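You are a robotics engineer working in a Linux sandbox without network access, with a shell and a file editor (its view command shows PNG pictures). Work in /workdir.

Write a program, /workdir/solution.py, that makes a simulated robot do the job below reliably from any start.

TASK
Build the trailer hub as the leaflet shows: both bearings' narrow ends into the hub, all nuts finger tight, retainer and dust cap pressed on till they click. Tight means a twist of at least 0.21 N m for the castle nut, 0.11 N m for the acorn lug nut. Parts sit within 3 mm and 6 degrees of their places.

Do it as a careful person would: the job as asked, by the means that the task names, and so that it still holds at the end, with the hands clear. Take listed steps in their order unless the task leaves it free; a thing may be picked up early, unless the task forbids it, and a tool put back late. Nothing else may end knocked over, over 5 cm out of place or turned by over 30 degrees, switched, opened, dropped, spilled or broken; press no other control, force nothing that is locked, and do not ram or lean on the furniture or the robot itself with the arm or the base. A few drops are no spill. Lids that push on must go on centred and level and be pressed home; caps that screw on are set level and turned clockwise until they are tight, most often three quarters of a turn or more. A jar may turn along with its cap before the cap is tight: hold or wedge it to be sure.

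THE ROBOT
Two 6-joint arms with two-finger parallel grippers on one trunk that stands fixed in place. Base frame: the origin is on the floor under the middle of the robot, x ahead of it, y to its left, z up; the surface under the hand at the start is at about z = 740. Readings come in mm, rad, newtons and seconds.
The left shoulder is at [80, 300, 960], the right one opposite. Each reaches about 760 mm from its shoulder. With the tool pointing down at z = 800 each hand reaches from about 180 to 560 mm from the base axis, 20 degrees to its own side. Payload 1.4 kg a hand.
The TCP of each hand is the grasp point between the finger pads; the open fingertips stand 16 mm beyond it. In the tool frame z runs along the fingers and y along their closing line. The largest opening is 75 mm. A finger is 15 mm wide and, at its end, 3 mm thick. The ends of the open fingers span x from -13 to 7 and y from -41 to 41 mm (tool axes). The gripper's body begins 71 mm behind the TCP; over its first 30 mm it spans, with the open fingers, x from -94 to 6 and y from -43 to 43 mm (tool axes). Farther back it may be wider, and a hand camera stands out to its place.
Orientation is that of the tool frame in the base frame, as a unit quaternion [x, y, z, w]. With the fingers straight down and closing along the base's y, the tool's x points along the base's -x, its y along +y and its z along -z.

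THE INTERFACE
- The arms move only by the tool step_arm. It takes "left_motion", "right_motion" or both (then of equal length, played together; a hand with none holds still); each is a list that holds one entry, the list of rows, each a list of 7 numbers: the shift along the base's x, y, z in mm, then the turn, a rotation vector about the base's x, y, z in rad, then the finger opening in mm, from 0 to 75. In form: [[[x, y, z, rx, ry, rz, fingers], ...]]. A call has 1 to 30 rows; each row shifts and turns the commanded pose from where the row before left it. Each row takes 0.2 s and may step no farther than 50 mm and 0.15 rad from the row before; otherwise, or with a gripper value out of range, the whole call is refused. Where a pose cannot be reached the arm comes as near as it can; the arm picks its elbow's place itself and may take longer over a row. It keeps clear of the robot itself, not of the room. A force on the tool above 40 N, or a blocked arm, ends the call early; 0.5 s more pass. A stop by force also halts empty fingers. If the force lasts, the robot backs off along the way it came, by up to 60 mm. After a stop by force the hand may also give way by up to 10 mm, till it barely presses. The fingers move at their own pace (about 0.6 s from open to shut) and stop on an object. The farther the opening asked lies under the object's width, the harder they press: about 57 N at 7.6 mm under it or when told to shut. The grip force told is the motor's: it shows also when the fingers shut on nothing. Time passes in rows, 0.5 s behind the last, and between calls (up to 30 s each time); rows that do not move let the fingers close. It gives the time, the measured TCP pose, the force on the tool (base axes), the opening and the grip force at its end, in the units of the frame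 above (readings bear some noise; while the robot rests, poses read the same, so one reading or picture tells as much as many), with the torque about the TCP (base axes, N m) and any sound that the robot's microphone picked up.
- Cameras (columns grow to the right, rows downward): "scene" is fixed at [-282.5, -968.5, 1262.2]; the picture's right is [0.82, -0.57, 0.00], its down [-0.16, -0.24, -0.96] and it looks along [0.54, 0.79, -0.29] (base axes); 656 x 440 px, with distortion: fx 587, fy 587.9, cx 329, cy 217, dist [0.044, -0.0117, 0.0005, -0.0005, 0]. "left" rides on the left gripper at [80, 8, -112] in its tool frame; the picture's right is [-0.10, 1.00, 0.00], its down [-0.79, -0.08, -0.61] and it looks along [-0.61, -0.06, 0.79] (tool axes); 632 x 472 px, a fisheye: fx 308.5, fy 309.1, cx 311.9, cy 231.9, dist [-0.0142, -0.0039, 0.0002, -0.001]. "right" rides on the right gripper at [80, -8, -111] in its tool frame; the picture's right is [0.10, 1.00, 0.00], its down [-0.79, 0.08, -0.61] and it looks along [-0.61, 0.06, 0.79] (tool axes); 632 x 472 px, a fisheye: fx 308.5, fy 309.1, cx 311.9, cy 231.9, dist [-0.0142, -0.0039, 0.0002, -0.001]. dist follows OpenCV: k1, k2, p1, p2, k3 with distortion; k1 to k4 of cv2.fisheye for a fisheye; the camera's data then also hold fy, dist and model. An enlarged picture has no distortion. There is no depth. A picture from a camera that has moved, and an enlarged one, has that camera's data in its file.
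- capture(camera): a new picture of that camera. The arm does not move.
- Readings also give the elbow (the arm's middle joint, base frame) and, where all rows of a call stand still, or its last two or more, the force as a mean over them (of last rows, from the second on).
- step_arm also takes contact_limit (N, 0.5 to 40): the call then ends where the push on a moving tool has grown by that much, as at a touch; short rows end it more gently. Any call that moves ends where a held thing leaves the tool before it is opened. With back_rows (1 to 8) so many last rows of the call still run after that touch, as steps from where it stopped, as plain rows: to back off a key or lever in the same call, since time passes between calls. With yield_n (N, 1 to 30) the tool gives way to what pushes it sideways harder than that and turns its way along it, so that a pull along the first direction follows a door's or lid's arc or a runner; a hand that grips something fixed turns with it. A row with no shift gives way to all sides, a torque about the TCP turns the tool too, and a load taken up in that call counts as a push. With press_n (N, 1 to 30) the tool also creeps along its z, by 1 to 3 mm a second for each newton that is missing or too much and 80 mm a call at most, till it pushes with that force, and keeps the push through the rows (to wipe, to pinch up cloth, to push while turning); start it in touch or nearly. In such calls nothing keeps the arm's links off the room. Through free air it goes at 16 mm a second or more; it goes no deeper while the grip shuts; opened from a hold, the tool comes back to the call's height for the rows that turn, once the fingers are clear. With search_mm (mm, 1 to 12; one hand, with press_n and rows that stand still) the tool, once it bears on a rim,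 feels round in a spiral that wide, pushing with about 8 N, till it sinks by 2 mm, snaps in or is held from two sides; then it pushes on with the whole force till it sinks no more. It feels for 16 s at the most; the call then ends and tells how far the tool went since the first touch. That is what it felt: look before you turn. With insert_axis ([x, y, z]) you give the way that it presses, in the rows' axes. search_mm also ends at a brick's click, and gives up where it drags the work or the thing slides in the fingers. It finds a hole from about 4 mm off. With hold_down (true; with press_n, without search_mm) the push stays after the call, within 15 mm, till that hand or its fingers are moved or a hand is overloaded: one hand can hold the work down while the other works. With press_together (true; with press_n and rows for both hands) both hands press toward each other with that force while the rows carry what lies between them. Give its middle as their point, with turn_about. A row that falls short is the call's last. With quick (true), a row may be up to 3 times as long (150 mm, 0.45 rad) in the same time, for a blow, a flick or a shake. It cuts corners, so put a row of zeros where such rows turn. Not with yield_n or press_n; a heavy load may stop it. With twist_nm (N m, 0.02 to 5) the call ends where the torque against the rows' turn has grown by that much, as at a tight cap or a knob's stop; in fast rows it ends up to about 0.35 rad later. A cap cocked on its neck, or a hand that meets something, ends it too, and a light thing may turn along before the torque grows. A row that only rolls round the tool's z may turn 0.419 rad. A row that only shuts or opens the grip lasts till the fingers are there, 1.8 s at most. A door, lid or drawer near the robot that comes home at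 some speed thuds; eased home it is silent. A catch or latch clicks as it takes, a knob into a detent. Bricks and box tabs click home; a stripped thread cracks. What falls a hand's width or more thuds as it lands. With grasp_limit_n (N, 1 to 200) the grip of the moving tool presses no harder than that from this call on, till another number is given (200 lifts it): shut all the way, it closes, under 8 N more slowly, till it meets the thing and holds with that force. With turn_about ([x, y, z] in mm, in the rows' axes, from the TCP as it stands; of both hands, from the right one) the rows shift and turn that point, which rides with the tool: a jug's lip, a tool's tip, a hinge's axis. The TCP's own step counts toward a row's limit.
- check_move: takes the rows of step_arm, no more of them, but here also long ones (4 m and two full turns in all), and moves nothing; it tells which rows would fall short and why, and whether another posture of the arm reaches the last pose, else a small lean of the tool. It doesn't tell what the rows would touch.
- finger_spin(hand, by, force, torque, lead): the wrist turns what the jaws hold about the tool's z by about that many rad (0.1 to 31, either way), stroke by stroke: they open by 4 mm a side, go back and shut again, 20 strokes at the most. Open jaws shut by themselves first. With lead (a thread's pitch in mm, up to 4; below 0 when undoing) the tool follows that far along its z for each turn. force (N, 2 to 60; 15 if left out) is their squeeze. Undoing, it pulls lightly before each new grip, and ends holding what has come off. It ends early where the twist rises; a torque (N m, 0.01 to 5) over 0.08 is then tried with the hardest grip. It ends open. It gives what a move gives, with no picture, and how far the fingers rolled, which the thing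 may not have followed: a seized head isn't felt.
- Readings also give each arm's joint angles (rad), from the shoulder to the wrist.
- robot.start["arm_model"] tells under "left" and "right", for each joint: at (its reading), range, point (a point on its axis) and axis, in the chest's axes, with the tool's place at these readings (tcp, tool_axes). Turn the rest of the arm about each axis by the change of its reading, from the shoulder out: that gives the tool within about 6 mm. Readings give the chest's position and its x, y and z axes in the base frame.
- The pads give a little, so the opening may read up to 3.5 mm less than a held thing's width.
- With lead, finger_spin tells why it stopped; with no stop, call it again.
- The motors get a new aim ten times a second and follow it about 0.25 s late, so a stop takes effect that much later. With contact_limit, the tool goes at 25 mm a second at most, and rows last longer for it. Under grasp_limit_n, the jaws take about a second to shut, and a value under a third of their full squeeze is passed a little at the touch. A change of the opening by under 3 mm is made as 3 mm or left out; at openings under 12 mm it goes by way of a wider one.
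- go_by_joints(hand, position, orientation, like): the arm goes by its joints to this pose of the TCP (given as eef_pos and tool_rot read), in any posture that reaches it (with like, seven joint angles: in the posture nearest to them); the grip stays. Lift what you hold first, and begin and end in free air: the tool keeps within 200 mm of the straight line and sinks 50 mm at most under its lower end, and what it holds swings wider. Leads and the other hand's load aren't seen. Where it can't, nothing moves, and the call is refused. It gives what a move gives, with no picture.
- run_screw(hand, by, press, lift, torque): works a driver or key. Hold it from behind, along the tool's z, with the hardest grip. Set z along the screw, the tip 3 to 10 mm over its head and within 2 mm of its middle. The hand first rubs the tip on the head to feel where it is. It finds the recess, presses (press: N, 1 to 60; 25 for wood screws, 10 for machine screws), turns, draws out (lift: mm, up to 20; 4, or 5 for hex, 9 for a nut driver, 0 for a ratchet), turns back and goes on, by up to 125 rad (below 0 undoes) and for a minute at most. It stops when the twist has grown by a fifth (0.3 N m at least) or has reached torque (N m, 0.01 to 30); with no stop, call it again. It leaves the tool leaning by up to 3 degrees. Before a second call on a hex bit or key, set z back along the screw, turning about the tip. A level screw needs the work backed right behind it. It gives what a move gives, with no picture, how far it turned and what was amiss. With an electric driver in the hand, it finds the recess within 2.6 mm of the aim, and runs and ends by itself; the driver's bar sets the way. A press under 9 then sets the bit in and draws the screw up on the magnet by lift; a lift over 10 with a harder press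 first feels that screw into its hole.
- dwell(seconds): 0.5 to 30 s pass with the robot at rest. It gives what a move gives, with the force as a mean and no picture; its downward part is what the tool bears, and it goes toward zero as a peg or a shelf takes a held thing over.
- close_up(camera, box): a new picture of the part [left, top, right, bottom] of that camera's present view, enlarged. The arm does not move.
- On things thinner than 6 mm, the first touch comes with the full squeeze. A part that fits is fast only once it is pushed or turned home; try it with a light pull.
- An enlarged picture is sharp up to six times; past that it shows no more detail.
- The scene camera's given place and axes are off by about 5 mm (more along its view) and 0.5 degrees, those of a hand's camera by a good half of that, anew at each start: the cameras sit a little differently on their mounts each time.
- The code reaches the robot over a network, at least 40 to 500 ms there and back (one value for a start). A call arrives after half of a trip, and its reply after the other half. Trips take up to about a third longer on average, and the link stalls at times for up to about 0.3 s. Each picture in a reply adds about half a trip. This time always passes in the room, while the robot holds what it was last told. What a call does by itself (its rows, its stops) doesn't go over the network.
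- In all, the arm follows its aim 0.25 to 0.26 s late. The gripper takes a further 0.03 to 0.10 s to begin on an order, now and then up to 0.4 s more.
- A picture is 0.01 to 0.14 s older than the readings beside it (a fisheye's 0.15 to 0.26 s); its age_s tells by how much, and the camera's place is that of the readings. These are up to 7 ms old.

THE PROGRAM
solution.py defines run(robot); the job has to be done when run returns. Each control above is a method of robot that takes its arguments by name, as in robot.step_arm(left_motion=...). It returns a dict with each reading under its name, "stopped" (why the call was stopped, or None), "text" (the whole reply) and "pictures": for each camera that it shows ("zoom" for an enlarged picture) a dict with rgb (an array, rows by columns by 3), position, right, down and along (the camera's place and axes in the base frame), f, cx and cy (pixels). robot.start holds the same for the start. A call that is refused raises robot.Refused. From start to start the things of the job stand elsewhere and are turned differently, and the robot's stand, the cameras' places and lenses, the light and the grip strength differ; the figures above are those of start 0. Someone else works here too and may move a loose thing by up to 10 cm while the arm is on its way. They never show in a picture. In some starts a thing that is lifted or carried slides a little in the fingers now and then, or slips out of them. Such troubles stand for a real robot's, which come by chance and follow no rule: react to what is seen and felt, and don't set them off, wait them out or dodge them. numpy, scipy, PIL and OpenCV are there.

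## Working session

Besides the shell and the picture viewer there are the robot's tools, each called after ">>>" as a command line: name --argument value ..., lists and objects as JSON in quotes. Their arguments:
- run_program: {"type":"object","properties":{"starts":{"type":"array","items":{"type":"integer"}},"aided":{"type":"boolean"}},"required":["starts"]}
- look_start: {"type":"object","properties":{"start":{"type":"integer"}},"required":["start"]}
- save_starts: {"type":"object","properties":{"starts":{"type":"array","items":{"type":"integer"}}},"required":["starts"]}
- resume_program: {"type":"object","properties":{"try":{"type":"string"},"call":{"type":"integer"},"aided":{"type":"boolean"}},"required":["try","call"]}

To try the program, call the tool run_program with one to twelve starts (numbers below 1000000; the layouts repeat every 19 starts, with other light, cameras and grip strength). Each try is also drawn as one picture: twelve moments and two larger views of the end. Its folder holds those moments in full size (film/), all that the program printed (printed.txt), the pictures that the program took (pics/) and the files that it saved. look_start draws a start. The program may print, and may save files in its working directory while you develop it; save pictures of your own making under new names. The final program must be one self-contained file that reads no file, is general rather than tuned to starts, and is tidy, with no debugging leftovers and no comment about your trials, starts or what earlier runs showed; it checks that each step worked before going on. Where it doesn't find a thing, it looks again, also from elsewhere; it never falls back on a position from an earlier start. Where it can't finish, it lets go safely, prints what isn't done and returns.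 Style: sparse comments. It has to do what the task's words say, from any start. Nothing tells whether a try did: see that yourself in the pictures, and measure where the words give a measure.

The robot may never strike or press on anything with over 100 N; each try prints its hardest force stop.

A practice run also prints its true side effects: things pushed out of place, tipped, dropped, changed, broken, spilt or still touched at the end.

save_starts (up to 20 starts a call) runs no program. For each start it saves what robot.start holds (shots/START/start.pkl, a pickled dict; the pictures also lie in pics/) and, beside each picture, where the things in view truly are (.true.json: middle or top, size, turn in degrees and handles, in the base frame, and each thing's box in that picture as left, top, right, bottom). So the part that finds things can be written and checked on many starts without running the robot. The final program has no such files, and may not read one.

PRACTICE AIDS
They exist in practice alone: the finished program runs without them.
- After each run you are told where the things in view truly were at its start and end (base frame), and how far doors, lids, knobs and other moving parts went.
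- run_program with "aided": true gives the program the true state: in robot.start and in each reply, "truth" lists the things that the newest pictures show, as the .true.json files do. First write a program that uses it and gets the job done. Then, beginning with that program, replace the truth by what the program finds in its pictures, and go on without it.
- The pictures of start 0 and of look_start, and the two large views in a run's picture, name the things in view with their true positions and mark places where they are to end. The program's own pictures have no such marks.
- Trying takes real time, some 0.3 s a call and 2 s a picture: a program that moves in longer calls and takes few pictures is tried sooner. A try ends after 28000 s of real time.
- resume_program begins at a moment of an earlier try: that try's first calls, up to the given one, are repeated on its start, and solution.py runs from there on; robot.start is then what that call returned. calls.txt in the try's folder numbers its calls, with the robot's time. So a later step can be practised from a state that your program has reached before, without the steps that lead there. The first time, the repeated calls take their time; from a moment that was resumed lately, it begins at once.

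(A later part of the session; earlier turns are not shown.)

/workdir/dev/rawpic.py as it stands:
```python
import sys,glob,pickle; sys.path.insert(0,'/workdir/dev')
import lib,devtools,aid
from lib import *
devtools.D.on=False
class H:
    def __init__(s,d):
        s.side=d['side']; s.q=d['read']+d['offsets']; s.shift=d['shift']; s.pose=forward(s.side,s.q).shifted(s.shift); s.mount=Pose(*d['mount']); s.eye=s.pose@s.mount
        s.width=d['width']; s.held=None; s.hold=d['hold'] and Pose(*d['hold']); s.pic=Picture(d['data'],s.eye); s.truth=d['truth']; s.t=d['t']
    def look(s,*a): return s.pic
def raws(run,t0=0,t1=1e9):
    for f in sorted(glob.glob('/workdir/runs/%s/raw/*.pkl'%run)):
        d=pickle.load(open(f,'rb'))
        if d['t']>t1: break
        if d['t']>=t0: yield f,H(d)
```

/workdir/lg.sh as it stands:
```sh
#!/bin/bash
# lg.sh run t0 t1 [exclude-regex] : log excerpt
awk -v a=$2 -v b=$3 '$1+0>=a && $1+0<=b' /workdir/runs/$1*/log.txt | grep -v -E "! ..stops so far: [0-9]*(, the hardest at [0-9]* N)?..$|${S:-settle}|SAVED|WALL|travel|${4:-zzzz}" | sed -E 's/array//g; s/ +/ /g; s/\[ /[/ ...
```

```bash
cd /workdir; ./lg.sh 056_start99 1640 1700 | cut -c1-200; echo; ./lg.sh 056_start99 2120 2190 | cut -c1-200
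```

```text
1649.3 sink [-0.3 1.2 126. ] [-0.9 -0.1 4.6]
1653.7 wriggled [1.7 4.8 116.0] [-2.1 -1. 0.7]
1654.8 feel lug nut [5.6 0.3 0.7] [-0.0 3.2 -0.1] 0.3 w 18.1
1654.8 hub [-0.6 -1.2 0.6] tilt 0.4 spun 1.6 0.7
1654.8 entered [-0.5 0.1 119.3] height 119.2 tilt 1.5
1654.8 cmp lug nut rel [-0.9 -0.7 136.6] true [544.0, 337.0, 873.0] tilt 0 hub [([500.0, 300.0, 834.0], 166.0)] 
1665.8 hub [0.5 -0.4 0.1] tilt 0.1 spun -0.6 0.7
1665.8 inspect lug nut height 117.7 seat 109.6 [1.1 -0.4 117.0] tilt 1.4 0.5
1665.8 wrench 10 34.1 120.0 180.0
1672.5 see lug nut (([-3.1 , 2.2, 0.8]), 0.4) 0.6
1672.5 regrip [1.0 -1.2 -12.2] -0.1 look short 5.1
1677.8 see lug nut (([0.7, -1.8, -0.6]), 0.4) 0.6
1677.8 regrip [-3.5 -0.7 -0.9] -0.9 look short 5.6
1681.2 regrip [-0.9 1.2 2.3] 0.0 short 5.6
1686.2 stroke 165.1 164.7 False w 18.1 drift [3.3 -2.8 -0.8] 0.0 count 165.1
1686.2 truth lug nut [544.0, 337.0, 873.0] y130 t0; lug nut [479.0, 353.0, 866.0] y70 t0; lug nut [486.0, 245.0, 866.0] y150 t0;
1687.9 ! ["left hand out of reach, approached as far as the arm can: row 1 (row 1: the arm can't take that pose from this posture; short by 0.0 mm and
1687.9 TROUBLE lug nut 0 Trouble('the arm fell short') ['fit', 'screw', 'regrip', 'follow', 'send']
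1692.8 hub [-0.3 -1.1 2.1] tilt 0.6 spun 0.0 0.6
1692.8 inspect lug nut height 117.1 seat 109.6 [-0.9 -1.9 115.5] tilt 1.8 0.5
1692.8 wrench 10 34.1 120.0 180.0

2124.1 stroke 165.1 164.6 False w 20.4 drift [3.3 -2.2 -1.1] 0.0 count 1863.5
2124.1 truth lug nut [544.0, 337.0, 866.0] y-43 t0; lug nut [479.0, 354.0, 866.0] y70 t0; lug nut [486.0, 245.0, 866.0] y150 t0; lug nut [443.0, 297.0
2128.1 see lug nut (([1.1, -2.0, -0.4]), 0.9) 0.7
2128.1 regrip [-1.3 -3.4 -1.3] 22.1 look short 25.4
2131.0 see lug nut (([-1.1 , 0.3, -0.3 ]), 0.6) 0.8
2131.0 regrip [-0.5 -0.8 -0.4] 0.1 look short 25.4
2135.6 tighten 0.1 0.1 w 18.1 torque 0.0 [2.3 -0.8 2.2]
2135.6 truth lug nut [544.0, 337.0, 866.0] y-43 t0; lug nut [479.0, 354.0, 866.0] y70 t0; lug nut [486.0, 245.0, 866.0] y150 t0; lug nut [443.0, 297.0
2137.4 tighten 0.2 0.2 w 18.1 torque 0.0 [1.7 -0.8 2.4]
2137.4 truth lug nut [544.0, 337.0, 866.0] y-43 t0; lug nut [479.0, 354.0, 866.0] y70 t0; lug nut [486.0, 245.0, 866.0] y150 t0; lug nut [443.0, 297.0
2139.9 see lug nut (([0.3, 0.0, -0.1]), 2.2) 0.8
2139.9 regrip [2.6 -2.0 -0.2] -1.3 look short 40.6
2145.0 stroke 138.6 138.0 False w 18.1 drift [-1.2 -0.7 -1.2] 0.0 count 2016.0
2145.0 truth lug nut [544.0, 337.0, 866.0] y-44 t0; lug nut [479.0, 354.0, 866.0] y70 t0; lug nut [486.0, 245.0, 866.0] y150 t0; lug nut [443.0, 297.0
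2149.8 regrip [0.7 -1.6 0.0] 1.3 short -2.6
2151.9 stroke 24.0 23.1 False w 20.7 drift [3.1 -2.6 -0.0] 0.0 count 2040.0
2151.9 truth lug nut [544.0, 337.0, 866.0] y-44 t0; lug nut [479.0, 354.0, 866.0] y70 t0; lug nut [486.0, 245.0, 866.0] y150 t0; lug nut [443.0, 297.0
2154.5 see lug nut (([-0.5, 2.1, 0.3]), 0.8) 0.7
2154.5 regrip [0.6 -1.5 -0.8] 27.7 look short -5.2
2158.7 ! ['left hand out of reach, approached as far as the arm can: row 1 (row 1: joint 6 at its end (1 is at the shoulder); short by 4.0 mm and 0.02
2163.6 hub [-3.0 1.9 2.0] tilt 0.6 spun -1.1 0.6
2163.6 inspect lug nut height 111.9 seat 109.6 [0.8 1.7 110.8] tilt 0.9 0.5
2163.6 wrench 35 34.1 100.0 190.0
2169.6 see lug nut (([-3.5, 0.4 , 1.6]), 0.7) 0.7
2169.6 regrip [1.7 -3.5 -17.6] 1.7 look short -4.4
2173.4 ! ['left hand out of reach, approached as far as the arm can: row 1 (row 1: joint 6 at its end (1 is at the shoulder); short by 15.0 mm and 0.0
2178.2 hub [-2.9 -0.2 1.6] tilt 0.7 spun -0.2 0.6
2178.2 inspect lug nut height 112.1 seat 109.6 [1.2 2.5 110.4] tilt 1.0 0.4
2178.2 wrench 35 34.1 100.0 190.0
2184.0 see lug nut (([-3.4, 0.8, 0.4]), 1.1) 0.7
2184.0 regrip [2.4 -3.5 -21.1] 1.5 look short -4.2
2187.8 ! ['left hand out of reach, approached as far as the arm can: row 1 (row 1: joint 6 at its end (1 is at the shoulder); short by 12.0 mm and 0.0
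```

```bash
cd /workdir; W=330 ./lg.sh 056_start99 1686 1688 | grep '!'; W=330 ./lg.sh 056_start99 2158 2190 | grep '!';  W=330 ./lg.sh 056_start102 946 948 | grep '!'; echo; ./lg.sh 056_start99 1692 2124 'truth|see lug' | cut -c1-120 | head -120
```

```text
1687.9 ! ["left hand out of reach, approached as far as the arm can: row 1 (row 1: the arm can't take that pose from this posture; short by 0.0 mm and 0.02 rad)"]
2158.7 ! ['left hand out of reach, approached as far as the arm can: row 1 (row 1: joint 6 at its end (1 is at the shoulder); short by 4.0 mm and 0.02 rad)']
2173.4 ! ['left hand out of reach, approached as far as the arm can: row 1 (row 1: joint 6 at its end (1 is at the shoulder); short by 15.0 mm and 0.07 rad)']
2187.8 ! ['left hand out of reach, approached as far as the arm can: row 1 (row 1: joint 6 at its end (1 is at the shoulder); short by 12.0 mm and 0.0 rad)']
 947.7 ! ['right hand out of reach, approached as far as the arm can: row 1 (row 1: joint 4 at its end (1 is at the shoulder); short by 11.0 mm and 0.0 rad)']

1692.8 hub [-0.3 -1.1 2.1] tilt 0.6 spun 0.0 0.6
1692.8 inspect lug nut height 117.1 seat 109.6 [-0.9 -1.9 115.5] tilt 1.8 0.5
1692.8 wrench 10 34.1 120.0 180.0
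1702.5 regrip [4.9 -4.1 -13.1] 4.6 look short 47.5
1705.0 regrip [-0.0 -1.7 1.4] 0.0 look short 47.2
1709.7 stroke 105.1 104.7 False w 18.1 drift [1.0 -4.3 -1.5] 0.0 count 270.2
1713.6 regrip [0.2 -1.9 1.0] 0.0 short 32.1
1718.4 stroke 147.9 147.5 False w 17.8 drift [0.8 -5.4 -1.4] 0.0 count 418.1
1723.5 regrip [1.1 -2.7 1.2 ] 0.5 short -0.3
1728.3 stroke 165.1 164.7 False w 17.8 drift [1.7 -6.9 -1.1] 0.0 count 583.2
1732.3 regrip [0.6 -2.5 1.1] -1.1 look short 46.0
1737.1 stroke 105.1 104.6 False w 18.1 drift [0.7 -5.0 -2.4] 0.0 count 688.3
1741.5 regrip [-0.0 -0.7 0.7] 0.0 short 29.5
1746.3 stroke 150.4 149.9 False w 17.8 drift [1.5 -5.7 -2.2] 0.0 count 838.7
1751.0 regrip [0.9 -2.3 0.5] 0.3 short -0.4
1755.8 stroke 165.1 164.6 False w 17.8 drift [3.2 -7.2 -2.0] 0.0 count 1003.8
1759.7 regrip [-0.0 0.4 -0.1] -0.9 look short 45.3
1764.6 stroke 105.1 104.7 False w 18.1 drift [2.2 -2.9 -2.2] 0.0 count 1108.9
1768.6 regrip [-0.4 -1.0 0.0] 0.0 short 29.1
1773.3 stroke 150.8 150.4 False w 17.8 drift [1.9 -4.9 -0.9 ] 0.0 count 1259.8
1778.5 regrip [0.0 -1.9 0.4 ] 0.1 short -0.4
1783.5 stroke 165.1 165.2 False w 17.8 drift [3.2 -7.0 -2.7] 0.0 count 1424.9
1787.8 regrip [-0.0 -0.7 -0.1] -1.0 look short 46.0
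1792.5 stroke 105.1 104.5 False w 18.1 drift [1.6 -4.1 -2.2 ] 0.0 count 1530.0
1796.5 regrip [0.1 1.4 0.5] 0.1 short 29.5
1801.2 stroke 150.4 150.1 False w 18.1 drift [3.7 -4.6 -0.1] 0.0 count 1680.5
1806.0 regrip [1.1 -0.9 -0.4] 0.2 short -0.1
1810.9 stroke 165.1 165.0 False w 17.8 drift [3.9 -5.9 -2.6] 0.0 count 1845.6
1815.3 regrip [0.2 -3.3 0.3] -1.2 look short 46.4
1818.7 regrip [0.2 0.1 1.6] 0.2 short 46.4
1822.9 stroke 105.1 104.9 False w 18.1 drift [2.9 -4.4 -1.6] 0.0 count 1950.7
1827.0 regrip [-0.0 1.8 -1.6] 0.1 short 31.6
1830.2 stroke 45.1 44.9 False w 18.1 drift [1.9 -2.4 -1.7] 0.0 count 1995.8
1831.7 stroke 24.0 23.2 False w 18.1 drift [0.4 -0.1 -0.3] 0.0 count 2019.9
1833.3 stroke 24.0 23.1 False w 18.1 drift [0.4 -0.6 -0.0] 0.0 count 2043.9
1834.8 stroke 24.0 23.1 False w 18.1 drift [0.7 -0.2 0.4] 0.0 count 2068.0
1836.4 stroke 24.0 23.5 False w 18.1 drift [-0.1 -1.5 -0.4] 0.0 count 2092.0
1840.8 regrip [0.1 -0.3 -0.2 ] 0.3 short 49.7
1843.5 stroke 24.0 23.1 False w 18.1 drift [3.0 -2.7 -1.9] 0.0 count 2116.1
1845.1 stroke 24.0 22.3 False w 18.1 drift [0.4 -0.9 -0.0] 0.2 count 2140.2
1848.6 regrip [-0.9 -1.3 -0.1] -0.9 look short 36.2
1852.9 tighten 0.1 0.1 w 18.1 torque 0.2 [-2.9 -0.6 -0.2]
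1854.6 tighten 0.2 0.1 w 18.1 torque 0.6 [-3.2 -0.7 1.3]
1858.3 hub [-1.3 0.5 0.0] tilt 0.2 spun 0.8 0.7
1858.3 inspect lug nut height 110.3 seat 109.6 [-0.4 -0.2 111.4] tilt 1.3 0.4
1858.3 STEP 11 lug nut
1858.3 restage lug nut [503.8 89.9 760.7] [(6.1, 'left'), (2.2, 'right')] rests [0.2 0.2 0.3 0.4 0.4 0.5]
1886.5 close in -0.1 [0.2 -1.0 -0.9]
1887.7 gripping, miss [-1.2 1.8 1.0]
1891.6 lifted lug nut w 20.7 57.3
1891.6 feel lug nut [0. -1.5 -1.5] [-0.2 0.1 -0.2] 0.7 w 20.7
1909.4 put lug nut [419.9 104.1 767.5] [-0. -0.0 1. ]
1934.1 close in -0.0 [-0.3 0.7 -0.4]
1935.2 gripping, miss [-0.1 -0.8 -0.1]
1939.1 lifted lug nut w 18.1 57.1
1939.1 feel lug nut [-1.2 1.3 0.6] [0.1 -0.1 -0.0] 0.6 w 18.1
1943.6 feel lug nut [0.1 0.0 -0.3] [0.2 -0.5 -0.0] 0.7 w 18.1
1943.6 hub [-0.1 2.1 0.1] tilt 0.0 spun 0.1 0.9
1943.6 align [-3.4 -1.0 18.2] 0.2
1943.6 cmp lug nut rel [-2.7 -1. 166.5] true [440.0, 295.0, 905.0] tilt 0 hub [([500.0, 300.0, 834.0], 166.0)] 
1949.0 feel lug nut [0.0 -0.1 0.1] [0.3 0.3 -0.0] 0.6 w 18.1
1949.0 hub [-0.2 1.9 0.3] tilt 0.2 spun -0.1 0.8
1949.0 align [-0.8 0.5 -0.1] 0.2
1949.0 cmp lug nut rel [0.6 0.2 148.2] true [443.0, 297.0, 887.0] tilt 1 hub [([500.0, 300.0, 834.0], 166.0)] 
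1953.3 sink [-0.2 -1.2 118.5] [-1.2 0.5 -0.6]
1954.5 feel lug nut [0.2 0.1 -0.1] [-0.4 -0.1 0.1] 0.6 w 18.1
1954.5 hub [-0.2 1.1 0.6] tilt 0.2 spun -0.1 0.7
1954.5 entered [-0.1 -0.0 119.0] height 119.2 tilt 1.2
1954.5 cmp lug nut rel [0.8 -0.0 136.3] true [443.0, 296.0, 875.0] tilt 1 hub [([500.0, 301.0, 834.0], 166.0)] 
1963.3 hub [-0.2 -0.9 0.4] tilt 0.2 spun 0.9 0.6
1963.3 inspect lug nut height 116.7 seat 109.6 [-0.3 -0.7 116.3] tilt 1.3 0.6
1963.3 wrench 35 34.1 100.0 190.0
1970.3 regrip [0.8 -0.8 -19.2] 0.3 look short 52.2
1973.0 regrip [2.1 -0.6 1.5] 0.1 look short 51.7
1978.4 stroke 138.2 138.0 False w 18.1 drift [-1.9 -1.8 -1.4] 0.0 count 210.2
1983.2 regrip [-0.6 -0.3 0.1 ] -0.1 short 9.9
1987.5 stroke 165.1 164.7 False w 20.7 drift [0.0 -2.1 -1.5] 0.0 count 375.3
1992.3 regrip [2.4 -2.2 0.1] -5.5 look short 3.4
1996.7 tighten 0.1 0.1 w 18.5 torque 0.0 [3.2 -1.6 2.8]
1998.4 tighten 0.2 0.2 w 18.5 torque 0.0 [2. -0.4 2.1]
2001.0 regrip [-0.6 -3.7 1.1] -1.3 look short 12.7
2004.4 regrip [0.2 0.9 -0.1] 0.2 short 12.7
2009.2 stroke 165.1 164.3 False w 18.1 drift [2.5 -3.7 -2.6] 0.0 count 553.8
2014.0 regrip [-1.5 0.1 -0.9] 0.6 short -2.7
2018.3 stroke 165.1 164.6 False w 17.8 drift [2.9 -4.6 -2.4] 0.0 count 718.9
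2022.3 regrip [-1.3 -0.0 0.1] -0.0 short 42.6
2027.0 stroke 147.3 147.1 False w 18.1 drift [0.2 -4.1 -0.8] 0.0 count 866.3
2031.8 regrip [-2.8 -0.5 -1.1] -36.0 look short 45.2
2037.8 regrip [4.0 -3.1 -0.0] 0.0 look short 45.4
2041.4 regrip [-1.8 2.1 -1.2] 0.3 short 45.4
2046.1 stroke 144.5 144.4 False w 18.1 drift [-0.2 -2.0 -1.4 ] 0.0 count 1010.8
2050.9 regrip [-0.9 -0.2 -1.2] -0.1 short 10.1
2055.2 stroke 165.1 164.5 False w 20.7 drift [-0.8 -2.9 -2.3] 0.0 count 1175.9
2060.0 regrip [2.6 -1.3 -1.8] -13.5 look short 11.4
2065.4 regrip [0.3 -0.5 0.3] 0.2 short 11.4
2068.9 tighten 0.1 0.1 w 18.5 torque 0.0 [4.1 -0.7 1.1]
2070.6 tighten 0.2 0.2 w 18.5 torque 0.0 [3.3 -0.7 2.3]
2073.2 regrip [-1.4 -4.6 -0.3] -1.0 look short 26.0
2076.6 regrip [0.1 0.7 0.7] 0.9 short 26.0
2081.5 stroke 163.9 163.5 False w 18.1 drift [0.1 -1.0 -1.2] 0.0 count 1353.7
2086.3 regrip [-1.0 1.9 -1.1] 0.0 short 10.5
2090.7 stroke 165.1 164.3 False w 20.4 drift [2.4 0.5 -1.5] 0.0 count 1518.8
2095.4 regrip [3.4 -3.5 -0.9 ] -6.5 look short 4.5
2098.8 regrip [1.1 -0.6 0.8] -2.7 short 4.5
2102.3 tighten 0.1 0.1 w 18.5 torque 0.0 [2.6 -0.1 1.1]
2104.1 tighten 0.2 0.2 w 18.1 torque 0.0 [2.6 -1.5 1.8]
2106.6 regrip [2.0 -4.2 0.2] -4.3 look short 20.0
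2110.1 regrip [0.6 -2.5 0.9 ] -0.8 short 20.0
2115.0 stroke 165.1 164.0 False w 18.1 drift [-1.7 -4.2 -1.9] -0.0 count 1698.4
2119.8 regrip [0.6 1.2 -0.5] 0.0 short 3.1
```

```bash
cd /workdir; ./lg.sh 056_start102 685 900 'truth|cmp|stops so far' | cut -c1-140; grep -n "left the tool" runs/056_start102/calls.txt | head -3; sed -n 300,303p runs/056_start102/calls.txt | cut -c1-400
```

```text
 685.7 sink [-5.8 1.4 59.7] [-5.5 1.4 -7. ]
 690.5 wriggled [-7.6 4.9 59.9] [-6.7 1. -2.5]
 694.5 inspect hub height 59.0 seat 57.5 [0.2 1.1 59. ] tilt 0.4 0.8
 694.5 STEP 3 outer bearing
 699.3 see outer bearing (([-1.7, -8.8, 6.1]), 0.9) 0.7
 701.1 see outer bearing (([-0.4, 0.0, 0.8]), 0.8) 0.7
 706.4 close in 0.6 [-0.8 -0.3 -0.9]
 707.2 gripping, miss [0.8 0.2 0.9]
 710.6 lifted outer bearing w 40.5 59.5
 710.6 feel outer bearing [0.3 -0.1 -0.2] [0.1 -0.2 -0.0] 0.8 w 40.5
 713.2 ! ['stopped in row 5 (left hand): the held thing left the tool; ']
 729.9 fix board [-0.2 -1.6 -0.0] 0.7
 729.9 found outer bearing [411.3 -101.6 757.3 ] tilt 0.0 176.9
 745.1 see outer bearing (([0.6, -6.3, 4.9]), 0.7) 0.7
 747.0 see outer bearing (([0.0, 1.9, 0.7]), 0.5) 0.7
 749.9 close in -0.4 [0.2 -0.1 -0.3]
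 750.8 gripping, miss [-0.2 0.1 0.3]
 754.0 ! ['stopped in row 6 (left hand): the held thing left the tool; ']
 754.0 TROUBLE outer bearing 1 Trouble('stopped in row 6 (left hand): the held thing left the tool; ') ['fit', 'fetch', 'take', 'withdraw', 
 771.4 fix board [-0.2 -2.8 0.3] 0.6
 771.4 found outer bearing [410.7 -101.6 757.3 ] tilt 0.0 185.6
 785.0 see outer bearing (([0.8, -6.6, 4.8]), 0.9) 0.7
 786.9 see outer bearing (([-1.5, 2.8, 0.4 ]), 1.0) 0.7
 792.0 close in -1.9 [0.9 -0.7 0.9]
 792.9 gripping, miss [-1.4 0.6 -0.8]
 796.3 lifted outer bearing w 41.8 59.2
 796.3 feel outer bearing [-2.3 -0.8 -0.4] [0.5 -0.7 -0.3] 0.8 w 41.8
 796.3 TROUBLE outer bearing 2 Trouble('held badly') ['fit', 'bring_on']
 800.7 feel outer bearing [-0.1 -0.0 0.1] [-0.0 -0.0 0.0] 0.7 w 41.8
 819.4 see outer bearing (([0.7, -0.3 , -0.4]), 0.4) 0.6
 819.4 put outer bearing [441.7 433.2 747.4] [0. -0.0 1. ]
 824.0 see outer bearing (([-1.4, -0.0, -0.7]), 0.5) 0.6
 826.7 see outer bearing (([-1.3, 0.7 , -1.0]), 0.2) 0.6
 828.9 see outer bearing (([-0.4, 0.0, 0.8 ]), 0.3) 0.7
 834.2 close in -0.0 [-0.1 -0.4 -0.5]
 835.1 gripping, miss [-0.1 1.0 0.2]
 838.4 lifted outer bearing w 41.5 58.4
 838.4 feel outer bearing [-0.4 -0.9 0.4] [-0.2 0.2 0.0] 0.7 w 41.5
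 840.6 ! ['stopped in row 5 (left hand): the held thing left the tool; ']
 847.6 fix hub [-2.7 0.2 -1.1] 0.5
 847.6 found outer bearing [488.1 420.1 747.3 ] tilt 0.0 124.8
 851.1 see outer bearing (([-3.6 , 2.3 , -0.5]), 0.6) 0.6
 853.4 see outer bearing (([1.9, -3.0, 0.4]), 0.2) 0.6
 857.6 close in -0.1 [0.2 -0.0 -0.5]
 858.5 gripping, miss [0.2 0.0 0.4]
 861.8 lifted outer bearing w 41.8 58.8
 861.8 feel outer bearing [0.8 0.6 -0. ] [-0.9 0.3 0.4] 0.7 w 41.8
 866.1 feel outer bearing [0.3 0.0 0.4] [-0.2 3.3 0.0] 0.6 w 41.5
 866.1 hub [-0.8 0.2 1.0] tilt 0.1 spun -0.1 0.8
 866.1 align [-1.6 -1.4 5.0] 3.9
 871.0 feel outer bearing [-0.4 -0.1 0.2] [0.2 -1.8 -0.1] 0.6 w 41.5
 871.0 hub [-0.4 0.9 0.6 ] tilt 0.1 spun 0.1 0.8
 871.0 align [0.8 -0.0 -0.1 ] 2.2
 874.9 feel outer bearing [0.0 0. -0.1] [-0.0 0.0 0.0] 0.6 w 41.5
 874.9 hub [-0.8 2.0 0.5] tilt 0.1 spun 0.1 0.8
 874.9 align [-0.1 -0.5 -0.3] 0.2
 876.8 sink [-2.0 0.8 135.5] [0.4 0.5 1.5]
 877.7 feel outer bearing [-0.3 -0.0 0.0] [0.3 -2.0 -0.1] 0.6 w 41.5
 877.7 hub [-1.0 1.7 0.5] tilt 0.0 spun -0.0 0.8
 877.7 align [-2.4 0.1 0.8] 1.8
 881.6 feel outer bearing [0.1 0.0 -0.2] [0. 0.0 -0. ] 0.5 w 41.5
 881.6 hub [-0.6 1.5 0.8] tilt 0.1 spun -0.0 0.8
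 881.6 align [0.6 1.2 -0.3 ] 1.9
 883.1 feel outer bearing [-0.3 -0.0 0.5] [0.1 -0.2 -0.0] 0.5 w 41.5
 883.1 hub [-1.3 1.1 0.6] tilt 0.1 spun -0.0 0.8
 883.1 align [0.8 0.6 -0.6] 2.0
 887.0 feel outer bearing [0.0 0.1 -0.0] [-0.2 0.0 0.1] 0.5 w 41.5
 887.0 hub [-0.5 1.1 0.9] tilt 0.1 spun 0.0 0.8
 887.0 align [-1.6 0.7 -1.8] 0.3
 890.6 feel outer bearing [-0.0 -0.0 0.1] [0.0 -0.0 -0.0] 0.5 w 41.5
 890.6 hub [-1.2 1.2 0.8] tilt 0.1 spun -0.0 0.8
 890.6 align [0.3 0.0 -0.0] 0.3
 893.4 feel outer bearing [0.0 -0.1 -0.4] [0.1 -1.0 -0.0] 0.5 w 41.5
 893.4 hub [-1.1 1.5 0.7] tilt 0.1 spun 0.0 0.8
 893.4 entered [0.4 -0.7 123.9] height 124.3 tilt 0.7
 896.8 hub [-0.7 1.2 1.1] tilt 0.1 spun -0.2 0.7
 896.8 inspect outer bearing height 117.8 seat 117.7 [0.1 -0.5 117.4] tilt 0.2 0.6
 896.8 STEP 4 washer
 896.8 restage washer [483.8 -138.9 759.4] [(2.0, 'left'), (0.5, 'right')] rests [0.2 0.2 0.3 0.4 0.4 0.4]
300 549.3 s step_arm
301 550.8 s step_arm
302 551.8 s step_arm
303 553.3 s step_arm
```

```bash
cd /workdir; ./lg.sh 056_start102 1835 1935 'stops so far' | cut -c1-130 | head -70
```

```text
1840.7 hub [-1.5 0.9 0.7 ] tilt 0.2 spun -0.2 0.7
1840.7 inspect lug nut height 117.6 seat 109.6 [1.0 -0.9 116.4] tilt 0.0 0.5
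1840.7 wrench 25 29.1 50.0 120.0
1844.2 see lug nut (([0.1, 3.3, 0.2]), 0.4) 0.6
1844.2 regrip [1.6 4.3 -18.6] 2.2 look short 42.3
1848.3 see lug nut (([0. , -0.1 , 0.0]), 0.2) 0.6
1848.3 regrip [1.5 -2.1 1.0] -1.1 look short 43.0
1852.2 stroke 76.9 76.0 False w 18.4 drift [-7.1 -2.0 -7.2] 0.1 count 76.9
1852.2 truth lug nut [480.0, 147.0, 866.0] y140 t0; lug nut [547.0, 232.0, 873.0] y-68 t0; lug nut [484.0, 255.0, 866.0] y16 t0;
1855.9 ! ['heard: pop']
1855.9 regrip [14.3 -29.3 6.2] 1.5 short -2.0
1860.0 see lug nut (([2.0, -8.1 , -7.1]), 2.7) 0.4
1860.0 regrip [8.1 -33.4 -0.5] -29.7 look short 28.0
1864.9 regrip [16.8 -35.8 2.0] -0.8 look short 28.0
1869.1 regrip [17.5 -35.5 1.7] -1.2 look short 28.0
1873.4 regrip [16.7 -35.0 1.3] -1.3 look short 28.0
1877.7 TROUBLE lug nut 0 Trouble('cannot get a grip on the lug nut') ['fit', 'screw', 'regrip']
1881.9 hub [1.1 -0.3 1.9] tilt 1.2 spun -1.5 0.6
1887.0 hub [-1.5 0.1 0.9 ] tilt 0.7 spun -0.2 0.7
1887.0 inspect lug nut height 117.0 seat 109.6 [0.3 -1.3 115.6] tilt 1.0 0.4
1887.0 wrench 25 29.1 50.0 110.0
1893.2 see lug nut (([3.6, -0.8, 3.3]), 2.5) 0.5
1893.2 regrip [10.6 -0.2 -4.3] 2.2 look short -3.0
1897.2 see lug nut (([4.7 , 2.4, 0.6]), 1.3) 0.4
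1897.2 regrip [4.2 -1.2 1.0] 2.6 look short -6.7
1899.7 regrip [1.1 -2.0 15.9] -0.4 short -6.7
1903.5 see lug nut (([6.7, -1.3, 2.4]), 0.7) 0.3
1903.5 TROUBLE lug nut 1 Missing('cannot find the lug nut') ['fit', 'screw', 'regrip', 'see']
1915.2 hub [-0.3 2.6 0.8] tilt 0.5 spun 0.4 0.7
1915.2 inspect lug nut height 118.0 seat 109.6 [-0.1 -0.5 117.7] tilt 0.5 0.5
1918.6 hub [-1.0 0.9 0.7 ] tilt 0.3 spun -0.2 0.7
1918.6 inspect lug nut height 117.0 seat 109.6 [0.8 -0.1 116.5] tilt 1.0 0.5
1918.6 wrench 25 29.1 50.0 110.0
1922.5 see lug nut (([0.4, 2.1, 0.1]), 0.3) 0.7
1922.5 regrip [0.6 1.3 -12.7] -1.2 look short 55.3
1926.4 see lug nut (([-0.5, -0.4 , 0.4]), 0.9) 0.7
1926.4 regrip [1. -0.7 1.9] -0.3 look short 55.6
1929.8 stroke 45.1 44.1 False w 18.4 drift [0.4 -2.1 -0.3 ] 0.0 count 122.0
1929.8 truth lug nut [478.0, 148.0, 866.0] y138 t0; lug nut [549.0, 230.0, 873.0] y-170 t0; lug nut [487.0, 256.0, 866.0] y14 t0;
1932.7 regrip [0.0 -0.3 0.1 ] 0.4 short 39.4
```

```bash
cd /workdir; ./lg.sh 056_start96 1895 2130 'stops so far' | cut -c1-140 | head -110
```

```text
1895.3 tighten 0.2 0.2 w 18.2 torque 0.1 [1.7 -1.5 1.6]
1895.3 truth lug nut [479.0, 97.0, 866.0] y123 t0; lug nut [485.0, 206.0, 866.0] y0 t0; lug nut [548.0, 181.0, 866.0] y-51 t0; lug nut [443.
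1897.4 see lug nut (([0.9, 0.7, -0.1]), 0.4) 0.6
1897.4 regrip [3.4 0.7 0.3] -0.8 look short 39.0
1899.5 regrip [0.5 0.1 -0.1] -0.0 short 39.0
1901.9 stroke 41.4 40.7 False w 18.2 drift [0.0 1.0 1.2] 0.0 count 2016.0
1901.9 truth lug nut [479.0, 97.0, 866.0] y123 t0; lug nut [485.0, 206.0, 866.0] y0 t0; lug nut [548.0, 181.0, 866.0] y-51 t0; lug nut [443.
1903.1 stroke 24.0 22.9 False w 18.2 drift [0.1 0.2 0.1] 0.0 count 2040.0
1903.1 truth lug nut [479.0, 97.0, 866.0] y123 t0; lug nut [485.0, 206.0, 866.0] y0 t0; lug nut [548.0, 181.0, 866.0] y-51 t0; lug nut [443.
1904.3 stroke 24.0 23.3 False w 18.2 drift [0.1 -0.0 -1.0] 0.0 count 2064.1
1904.3 truth lug nut [479.0, 97.0, 866.0] y123 t0; lug nut [485.0, 206.0, 866.0] y0 t0; lug nut [548.0, 181.0, 866.0] y-51 t0; lug nut [443.
1905.5 stroke 24.0 23.2 False w 18.2 drift [-0.2 0.2 -0.5] 0.0 count 2088.1
1905.5 truth lug nut [479.0, 97.0, 866.0] y123 t0; lug nut [485.0, 206.0, 866.0] y0 t0; lug nut [548.0, 181.0, 866.0] y-51 t0; lug nut [443.
1906.7 stroke 24.0 23.3 False w 18.2 drift [-0.3 -0.7 -0.0] 0.0 count 2112.2
1906.7 truth lug nut [479.0, 97.0, 866.0] y123 t0; lug nut [485.0, 206.0, 866.0] y0 t0; lug nut [548.0, 181.0, 866.0] y-51 t0; lug nut [443.
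1910.3 regrip [-0.5 -0.3 0.9] 0.2 short 52.4
1912.1 stroke 24.0 22.7 False w 18.2 drift [1.6 0.7 1.1] 0.0 count 2136.3
1912.1 truth lug nut [479.0, 97.0, 866.0] y123 t0; lug nut [485.0, 206.0, 866.0] y0 t0; lug nut [548.0, 181.0, 866.0] y-51 t0; lug nut [443.
1913.2 stroke 24.0 23.0 False w 18.2 drift [0.3 -0.1 -0.0] 0.0 count 2160.3
1913.2 truth lug nut [479.0, 97.0, 866.0] y123 t0; lug nut [485.0, 206.0, 866.0] y0 t0; lug nut [548.0, 181.0, 866.0] y-51 t0; lug nut [443.
1914.4 stroke 24.0 23.2 False w 18.2 drift [-0.8 -0.7 -1.1] 0.0 count 2184.4
1914.4 truth lug nut [479.0, 97.0, 866.0] y123 t0; lug nut [485.0, 206.0, 866.0] y0 t0; lug nut [548.0, 181.0, 866.0] y-51 t0; lug nut [443.
1915.6 stroke 24.0 22.8 False w 18.2 drift [-1.3 0.2 -0.6] 0.0 count 2208.5
1915.6 truth lug nut [479.0, 97.0, 866.0] y123 t0; lug nut [485.0, 206.0, 866.0] y0 t0; lug nut [548.0, 181.0, 866.0] y-51 t0; lug nut [443.
1917.2 stroke 24.0 22.9 False w 18.2 drift [-0.1 0.0 -0.0] 0.2 count 2232.5
1917.2 truth lug nut [479.0, 97.0, 866.0] y123 t0; lug nut [485.0, 206.0, 866.0] y0 t0; lug nut [548.0, 181.0, 866.0] y-51 t0; lug nut [443.
1920.8 see lug nut (([-0.8, -0.9, 0.0]), 0.6) 0.6
1920.8 regrip [-1.0 0.2 1.3] -0.6 look short 48.1
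1923.7 tighten 0.1 0.1 w 18.4 torque 0.2 [1. -0.9 1.4]
1923.7 truth lug nut [479.0, 97.0, 866.0] y123 t0; lug nut [485.0, 206.0, 866.0] y0 t0; lug nut [548.0, 181.0, 866.0] y-51 t0; lug nut [443.
1925.0 tighten 0.2 0.2 w 18.4 torque 0.3 [1.9 -2.2 1.4]
1925.0 truth lug nut [479.0, 97.0, 866.0] y123 t0; lug nut [485.0, 206.0, 866.0] y-1 t0; lug nut [548.0, 181.0, 866.0] y-51 t0; lug nut [443
1928.0 hub [-1.7 -0.6 1.5] tilt 0.2 spun 3.6 0.5
1928.0 inspect lug nut height 112.5 seat 109.6 [4.5 4.6 111.2] tilt 2.6 0.4
1932.5 hub [-0.7 1.7 -0.3] tilt 0.6 spun 0.3 0.5
1932.5 inspect lug nut height 102.7 seat 109.6 [3.9 4.3 109.5] tilt 2.6 0.5
1936.7 hub [-1.9 -1.4 0.3] tilt 0.1 spun -0.8 0.5
1936.7 inspect lug nut height 113.0 seat 109.6 [4.2 4.2 110.2] tilt 1.4 0.4
1936.7 TROUBLE lug nut 0 Trouble('the lug nut sits askew') ['fit', 'judge']
1943.0 see lug nut (([0.6, 1.5, -3.5]), 0.7) 0.7
1944.4 see lug nut (([0.0, 0.8 , 0.2]), 0.5) 0.7
1949.3 close in -0.3 [-0.0 0.3 -0.2]
1950.0 gripping, miss [0.9 -0.2 0.4]
1953.2 lifted lug nut w 18.4 52.2
1953.2 feel lug nut [-2.5 -0.1 -0.9] [-1.0 -0.7 0.2] 0.6 w 18.4
1957.7 feel lug nut [-0.5 -0.4 0.6] [0.9 -3.1 -0.1] 0.6 w 18.2
1957.7 hub [-1.6 3.1 3.2] tilt 0.4 spun -0.6 0.7
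1957.7 align [0.4 -9.3 -20.7] 0.3
1957.7 cmp lug nut rel [1.3 -8.5 127.5] true [444.0, 139.0, 866.0] tilt 0 hub [([500.0, 151.0, 834.0], 29.0)] 
1962.5 feel lug nut [0.3 0.1 -0.1] [-0.2 0.5 0.0] 0.6 w 18.2
1962.5 hub [-2.1 4.9 4.1] tilt 0.4 spun 3.9 0.6
1962.5 align [-0.4 -3.6 -20.6] 0.2
1962.5 cmp lug nut rel [1.1 -3.1 127.7] true [443.0, 141.0, 866.0] tilt 0 hub [([500.0, 151.0, 834.0], 28.0)] 
1967.5 feel lug nut [0.3 0.2 -0.1] [-0.3 0.6 0.0] 0.6 w 18.2
1967.5 hub [-2.9 3.7 4.3] tilt 0.3 spun -1.6 0.7
1967.5 align [-0.5 -3.6 -20.5] 0.1
1967.5 cmp lug nut rel [1.0 -3.7 127.7] true [443.0, 143.0, 866.0] tilt 0 hub [([500.0, 151.0, 834.0], 26.0)] 
1972.4 feel lug nut [0.5 0.0 -0.1] [-0. 0.9 -0.0] 0.6 w 18.4
1972.4 hub [-2.7 3.4 4.3] tilt 0.2 spun 2.9 0.7
1972.4 align [-1.2 1.6 -20.5] 0.0
1972.4 cmp lug nut rel [0.2 1.4 127.8] true [443.0, 145.0, 866.0] tilt 0 hub [([500.0, 151.0, 834.0], 24.0)] 
1977.4 feel lug nut [-0.1 -0.1 0.3] [0.0 0.1 -0.0] 0.6 w 18.2
1977.4 hub [-3.2 1.4 4.4] tilt 0.2 spun 0.0 0.7
1977.4 align [-1.0 2.3 -20.7] 0.2
1977.4 cmp lug nut rel [0.1 2.4 127.5] true [443.0, 146.0, 866.0] tilt 0 hub [([500.0, 151.0, 834.0], 24.0)] 
1984.4 feel lug nut [0.2 -0.1 0.0] [0.3 0.7 -0.0] 0.6 w 18.2
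1984.4 hub [-2.6 0.0 0.7] tilt 0.2 spun 0.0 0.8
1984.4 entered [1.6 2. 110.1] height 109.2 tilt 0.0
1984.4 cmp lug nut rel [0.0 3.1 127.4] true [442.0, 146.0, 866.0] tilt 0 hub [([500.0, 151.0, 834.0], 23.0)] 
1988.5 ! ['stopped in row 10 (left hand): the torque grew by the amount asked; ']
1991.5 hub [-1.3 0.5 1.7] tilt 1.1 spun -1.5 0.5
1991.5 inspect lug nut height 109.3 seat 109.6 [-1.8 -3.0 107.6] tilt 6.4 0.6
1991.5 wrench 30 34.1 60.0 150.0
1999.8 see lug nut (([-1.7, 1.1, 1.6]), 0.9) 0.6
1999.8 regrip [-2.9 2.6 -22.3] -0.7 look short 24.0
2003.5 see lug nut (([-0.4, -0.4, -0.6]), 0.6) 0.6
2003.5 regrip [-0.7 2.0 -0.6] -0.3 look short 24.4
2007.5 stroke 105.1 101.8 False w 18.2 drift [8.8 16.3 -0.0] 0.3 count 169.1
2007.5 truth lug nut [464.0, 104.0, 866.0] y107 t0; lug nut [501.0, 207.0, 866.0] y-16 t0; lug nut [554.0, 166.0, 866.0] y-67 t0; lug nut [4
2010.9 see lug nut (([3.8 , 0.7, 6.2]), 1.2) 0.2
2010.9 TROUBLE lug nut 1 Missing('cannot find the lug nut') ['fit', 'screw', 'regrip', 'see']
2016.2 hub [-2.0 -3.2 1.3] tilt 1.0 spun 0.1 0.5
2022.5 hub [-0.2 0.9 1.3] tilt 0.6 spun -1.1 0.4
2027.1 hub [-2.4 -2.5 0.2] tilt 0.3 spun 0.8 0.5
2030.4 hub [-2.2 0.2 0.3] tilt 1.1 spun -25.1 0.4
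2034.2 fix board [-3.1 1.6 -2.7] 0.6
2037.3 fix board [-7.1 0.6 2.0] 0.6
2041.9 fix board [-6.4 -0.2 0.1] 0.5
2051.5 fix board [-6.2 0.5 -1.4] 0.7
2054.7 fix board [0.6 0.7 -0.2] 0.7
2057.3 fix board [-3.0 3.8 0.3] 0.7
2060.8 fix board [-3.2 3.4 -0.4] 0.7
2073.0 fix board [-2.3 2.7 0.3] 0.6
2078.5 fix board [-4.9 4.4 0.5] 0.6
2092.5 found lug nut [447.8 167.8 867.1] tilt 0.0 63.1
2103.4 see lug nut (([-0.0, -1.2, 1.4]), 0.5) 0.8
2104.8 see lug nut (([-0.6, -0.7, -1.4 ]), 0.4) 0.8
2110.3 close in -0.7 [0.7 -0.2 -0.0]
2111.1 gripping, miss [-0.4 -0.2 -0.0]
2114.2 lifted lug nut w 18.4 52.0
2114.2 feel lug nut [-1.6 1.1 -0.6] [1.3 -0.3 -0.3] 0.6 w 18.4
2125.7 fix board [-7.6 -0.2 -3.1] 0.5
```

```bash
cd /workdir; cat dev/mv2.py | head -30; python3 dev/mv2.py 056_start102 1843 1857 | cut -c1-220; cat dev/stall.py
```

```text
import sys,glob,pickle; sys.path.insert(0,'/workdir/dev')
from lib import *
r=glob.glob('/workdir/runs/'+sys.argv[1]+'*')[0]; t0,t1=map(float,sys.argv[2:4]); f=open(r+'/moves.pkl','rb')
while True:
    try: m=pickle.load(f)
    except EOFError: break
    if t0<=m['t']<=t1:
        s=m['side']; print('%.1f'%m['t'],'n',len(m['aims']),'at',forward(s,m['read']).p.round(1),'aim',(forward(s,m['aims'][-1]).p-forward(s,m['read']).p).round(1),'dq',((m['aims'][-1]-m['read'])*1e3).round(),'fr',(friction(s,m['read'])*1e3).round(),'F',m['force'].round(1))
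1844.2 n 9 at [547.4 232.6 898.9] aim [ -0.5   2.5 -13.5] dq [ -6.  14.  27. -28.  -1.  10.] fr [ 5. 26. 17. 13.  9.  9.] F [ 1.  -0.3  1.5]
1846.2 n 5 at [547.9 235.5 883.9] aim [3.  4.5 5.5] dq [-10. -23.  22. -27.   3.  15.] fr [ 5. 26. 17. 13.  9.  9.] F [ 3.6 -0.1 -0.3]
1847.2 n 2 at [548.6 235.1 880.2] aim [ 3.7  3.8 -9.4] dq [-10.  19.   4. -24.   0.  12.] fr [ 5. 26. 17. 13.  9.  9.] F [-1.4 -1.   0.5]
1848.3 n 2 at [546.8 237.9 879.9] aim [0.6 3.3 2.3] dq [-7. -3. -3.  4.  0.  1.] fr [ 5. 26. 17. 12.  9.  9.] F [-1.8  0.4  0.2]
1852.2 n 10 at [545.5 237.3 875.8] aim [ 4.2  4.6 -5.1] dq [-12.  14.  -6. -10.  -9. -30.] fr [ 5. 26. 16. 10. 14.  9.] F [-4.5 -1.  -0.2]
1855.9 n 14 at [520.7 242.3 883.7] aim [28.7 -7.8 -6.1] dq [   8.   11.   -1. -118.   14.   41.] fr [ 5. 25. 16. 10. 14.  9.] F [-4.9  2.1  0.6]
from rawpic import *
# stall.py RUN tpic t : fingertips at time t, with the reckoning of the picture at tpic
run,tp,t=sys.argv[1],float(sys.argv[2]),float(sys.argv[3])
f,h=next(raws(run,tp-.06)); d=pickle.load(open(f,'rb')); F=open('/workdir/runs/%s/moves.pkl'%run,'rb')
while True:
    m=pickle.load(F)
    if m['t']>=t-.06: break
P=forward(h.side,m['read']+d['offsets']).shifted(d['shift'])
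print('tool',P.p,'x',P.R[:,0],'y',P.R[:,1],'z',P.R[:,2],'w',h.width,'F',m['force'],'T',m['torque'],'q',m['read'])
print((P@gripper_balls(h.side,h.width)[[0,1,4,5],:3]).round(1).tolist())
print([(x['name'],x['centre'],x['yaw'],x['tilt']) for x in h.truth if np.linalg.norm(np.array(x['centre'])-P.p)<60])
```

```bash
cd /workdir; cat /tmp/v.py; python3 /tmp/v.py 102:1844.2 102:1848.3 102:1860.0 102:1864.9 96:1928.0 96:1932.5
```

```text
import sys; sys.path.insert(0,'/workdir/dev')
from rawpic import *
ims=[]
for a in sys.argv[1:]:
    run,t=a.split(':'); f,h=next(raws('056_start'+run,float(t)-.06)); im=(255*(h.pic.rgb[:,:,::-1]/255.)**.75).astype(np.uint8).copy(); cv2.putText(im,a,(5,30),0,1,(0,255,255),2); ims.append(im)
devtools.sheet(ims,3,size=340)
```

View /tmp/m.png

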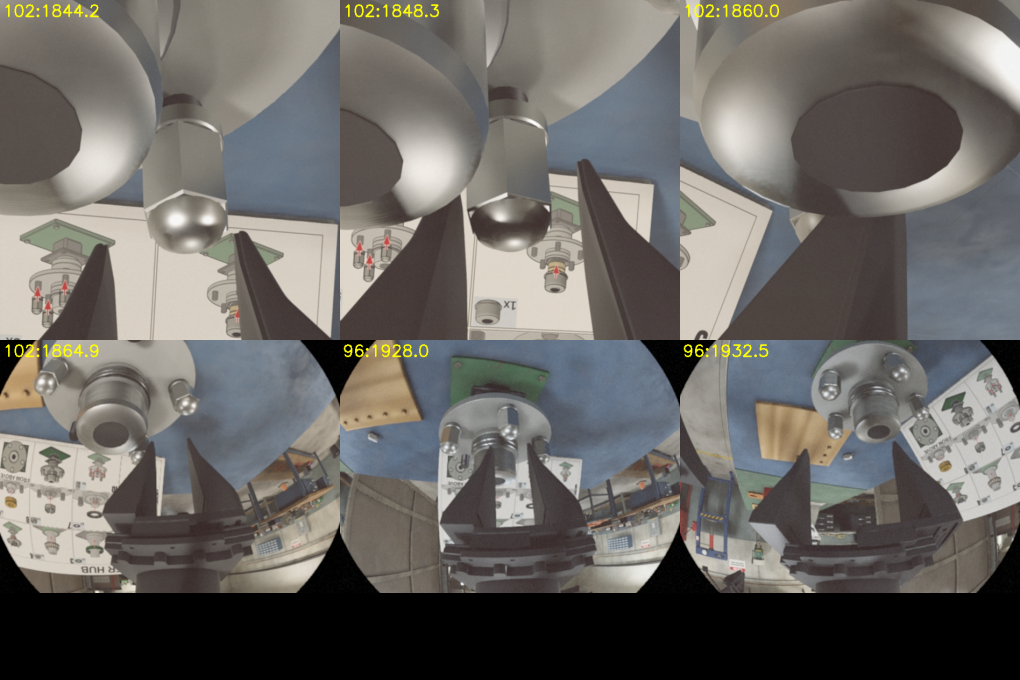

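```bash
cd /workdir; ./lg.sh 056_start108 1615 1645 'stops so far' | cut -c1-140; echo; ./lg.sh 056_start108 1900 2010 'stops so far' | cut -c1-140 | head -50
```

```text
1618.4 feel lug nut [2.0 0.6 0.2] [-2.5 1.8 -1.7] 0.4 w 18.7
1618.4 hub [1.5 -3.8 5.8] tilt 1.7 spun 1.6 0.7
1618.4 align [-4.0 -1.6 -24.2] 4.3
1618.4 cmp lug nut rel [0.5 -1.1 123.9] true [394.0, 109.0, 874.0] tilt 0 hub [([450.0, 98.0, 834.0], -64.0)] 
1623.4 feel lug nut [-0.1 1.1 0.9] [-3.0 1.1 -1.9] 0.4 w 19.5
1623.4 hub [1.5 -4.0 5.3] tilt 1.8 spun 1.5 0.7
1623.4 align [-5.0 -0.9 -24.5] 3.7
1623.4 cmp lug nut rel [-0.1 -0.3 123.7] true [394.0, 108.0, 874.0] tilt 0 hub [([450.0, 98.0, 834.0], -63.0)] 
1628.4 feel lug nut [-3.3 1.1 7.3] [-1. 2.4 -1.0] 0.4 w 20.4
1628.4 hub [1.4 -3.7 5.1] tilt 1.7 spun 1.7 0.7
1628.4 align [-7.1 0.7 -31.7] 0.8
1628.4 cmp lug nut rel [-2.2 0.7 116.5] true [393.0, 106.0, 874.0] tilt 0 hub [([450.0, 98.0, 834.0], -61.0)] 
1636.0 TROUBLE lug nut 0 Trouble('cannot make out the lug nut') ['fit', 'bring_on', 'enter', 'feel']
1640.1 feel lug nut [6.6 0.1 -0.3 ] [4.5 10.1 -0.1] 0.3 w 18.9
1642.5 ! ['stopped in row 7 (left hand): the held thing left the tool; ']

1902.5 wriggled [-2.4 0.2 125.3] [0.9 -1.9 3.8]
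1903.9 sink [-1.7 0.8 125.6 ] [-2.5 3.9 4. ]
1907.9 wriggled [-0.5 1. 125.2 ] [2.2 -2.5 3.2]
1908.7 feel lug nut [0.0 -0.0 0.0] [-0. 0.0 -0. ] 0.6 w 20.8
1908.7 hub [-0.3 0.2 4.8 ] tilt 1.3 spun 0.0 0.7
1908.7 entered [-1.2 -3.2 125.7] height 122.9 tilt 4.0
1908.7 cmp lug nut rel [0.2 -1.1 143.1] true [485.0, 50.0, 884.0] tilt 3 hub [([450.0, 98.0, 834.0], -65.0)] 
1910.5 sink [-1.4 -0.7 125.8 ] [-3.9 3.1 3.4]
1914.5 wriggled [-1.7 -0.8 125.4] [2.2 -1.7 2.6]
1915.9 sink [-1.3 -0.2 125.4] [-2.3 2.2 2.8]
1919.9 wriggled [-2.2 -1.2 125.3] [1.9 -3.5 3.1]
1921.3 sink [-1.7 -0.8 125.4] [-3.2 3.5 4. ]
1925.3 wriggled [0.2 -0.0 126.0] [1.4 -4.3 2.7]
1927.5 ! ['heard: thud']
1934.3 hub [0.0 0.0 -0.2] tilt 0.4 spun 5.5 0.6
1934.3 inspect lug nut height 96.5 seat 109.6 [-0.5 7.6 102.7] tilt 0.5 0.5
1937.0 hub [0.9 0.2 -0.3] tilt 0.4 spun -1.0 0.8
1941.3 hub [-1.5 -0.4 1. ] tilt 0.2 spun 1.0 0.8
1944.7 hub [0.8 1.3 0.5] tilt 1.8 spun -0.9 0.6
1944.7 inspect lug nut height 95.8 seat 109.6 [-0.3 7.5 102.7] tilt 0.5 0.4
1944.7 TROUBLE lug nut 0 Missing('cannot find the lug nut') ['fit', 'judge']
1944.7 hub [-0.4 1.1 -0.2 ] tilt 0.2 spun 0.6 0.7
1949.1 hub [0.9 0.4 0.3] tilt 0.5 spun -0.6 0.8
1953.5 hub [-1.4 -0.5 0.7] tilt 0.0 spun 0.8 0.8
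1956.9 hub [0.3 1. 0.9] tilt 0.4 spun -0.5 0.7
1959.5 fix board [-2.5 -0.0 0.2] 0.7
1959.5 found lug nut [477.3 -115.2 760.3] tilt 91.7 75.7
1959.5 restage lug nut [477.3 -115.2 760.3] [(12.0, 'left'), (5.6, 'right')] rests [1.0 1.1 1.1 1.1 1.5 1.7 ]
1977.0 see lug nut (([-4.7, 1.7, 1.8]), 91.8) 0.6
1979.3 see lug nut (([3.1, 1.2, 1.7]), 90.9) 0.7
1982.3 close in -0.9 [-0.6 -0.1 0.4]
1983.1 gripping, miss [0.5 1.0 -0.8]
1986.4 lifted lug nut w 20.8 53.7
1986.4 feel lug nut [-1.3 0.4 -1.1] [-0.0 0.1 -0.1] 0.7 w 20.8
1999.4 see lug nut (([0.3, -1.0, 0.8]), 90.6) 0.7
1999.4 put lug nut [402.6 -97.1 760.0] [-0.6 0.7 -0.0]
```

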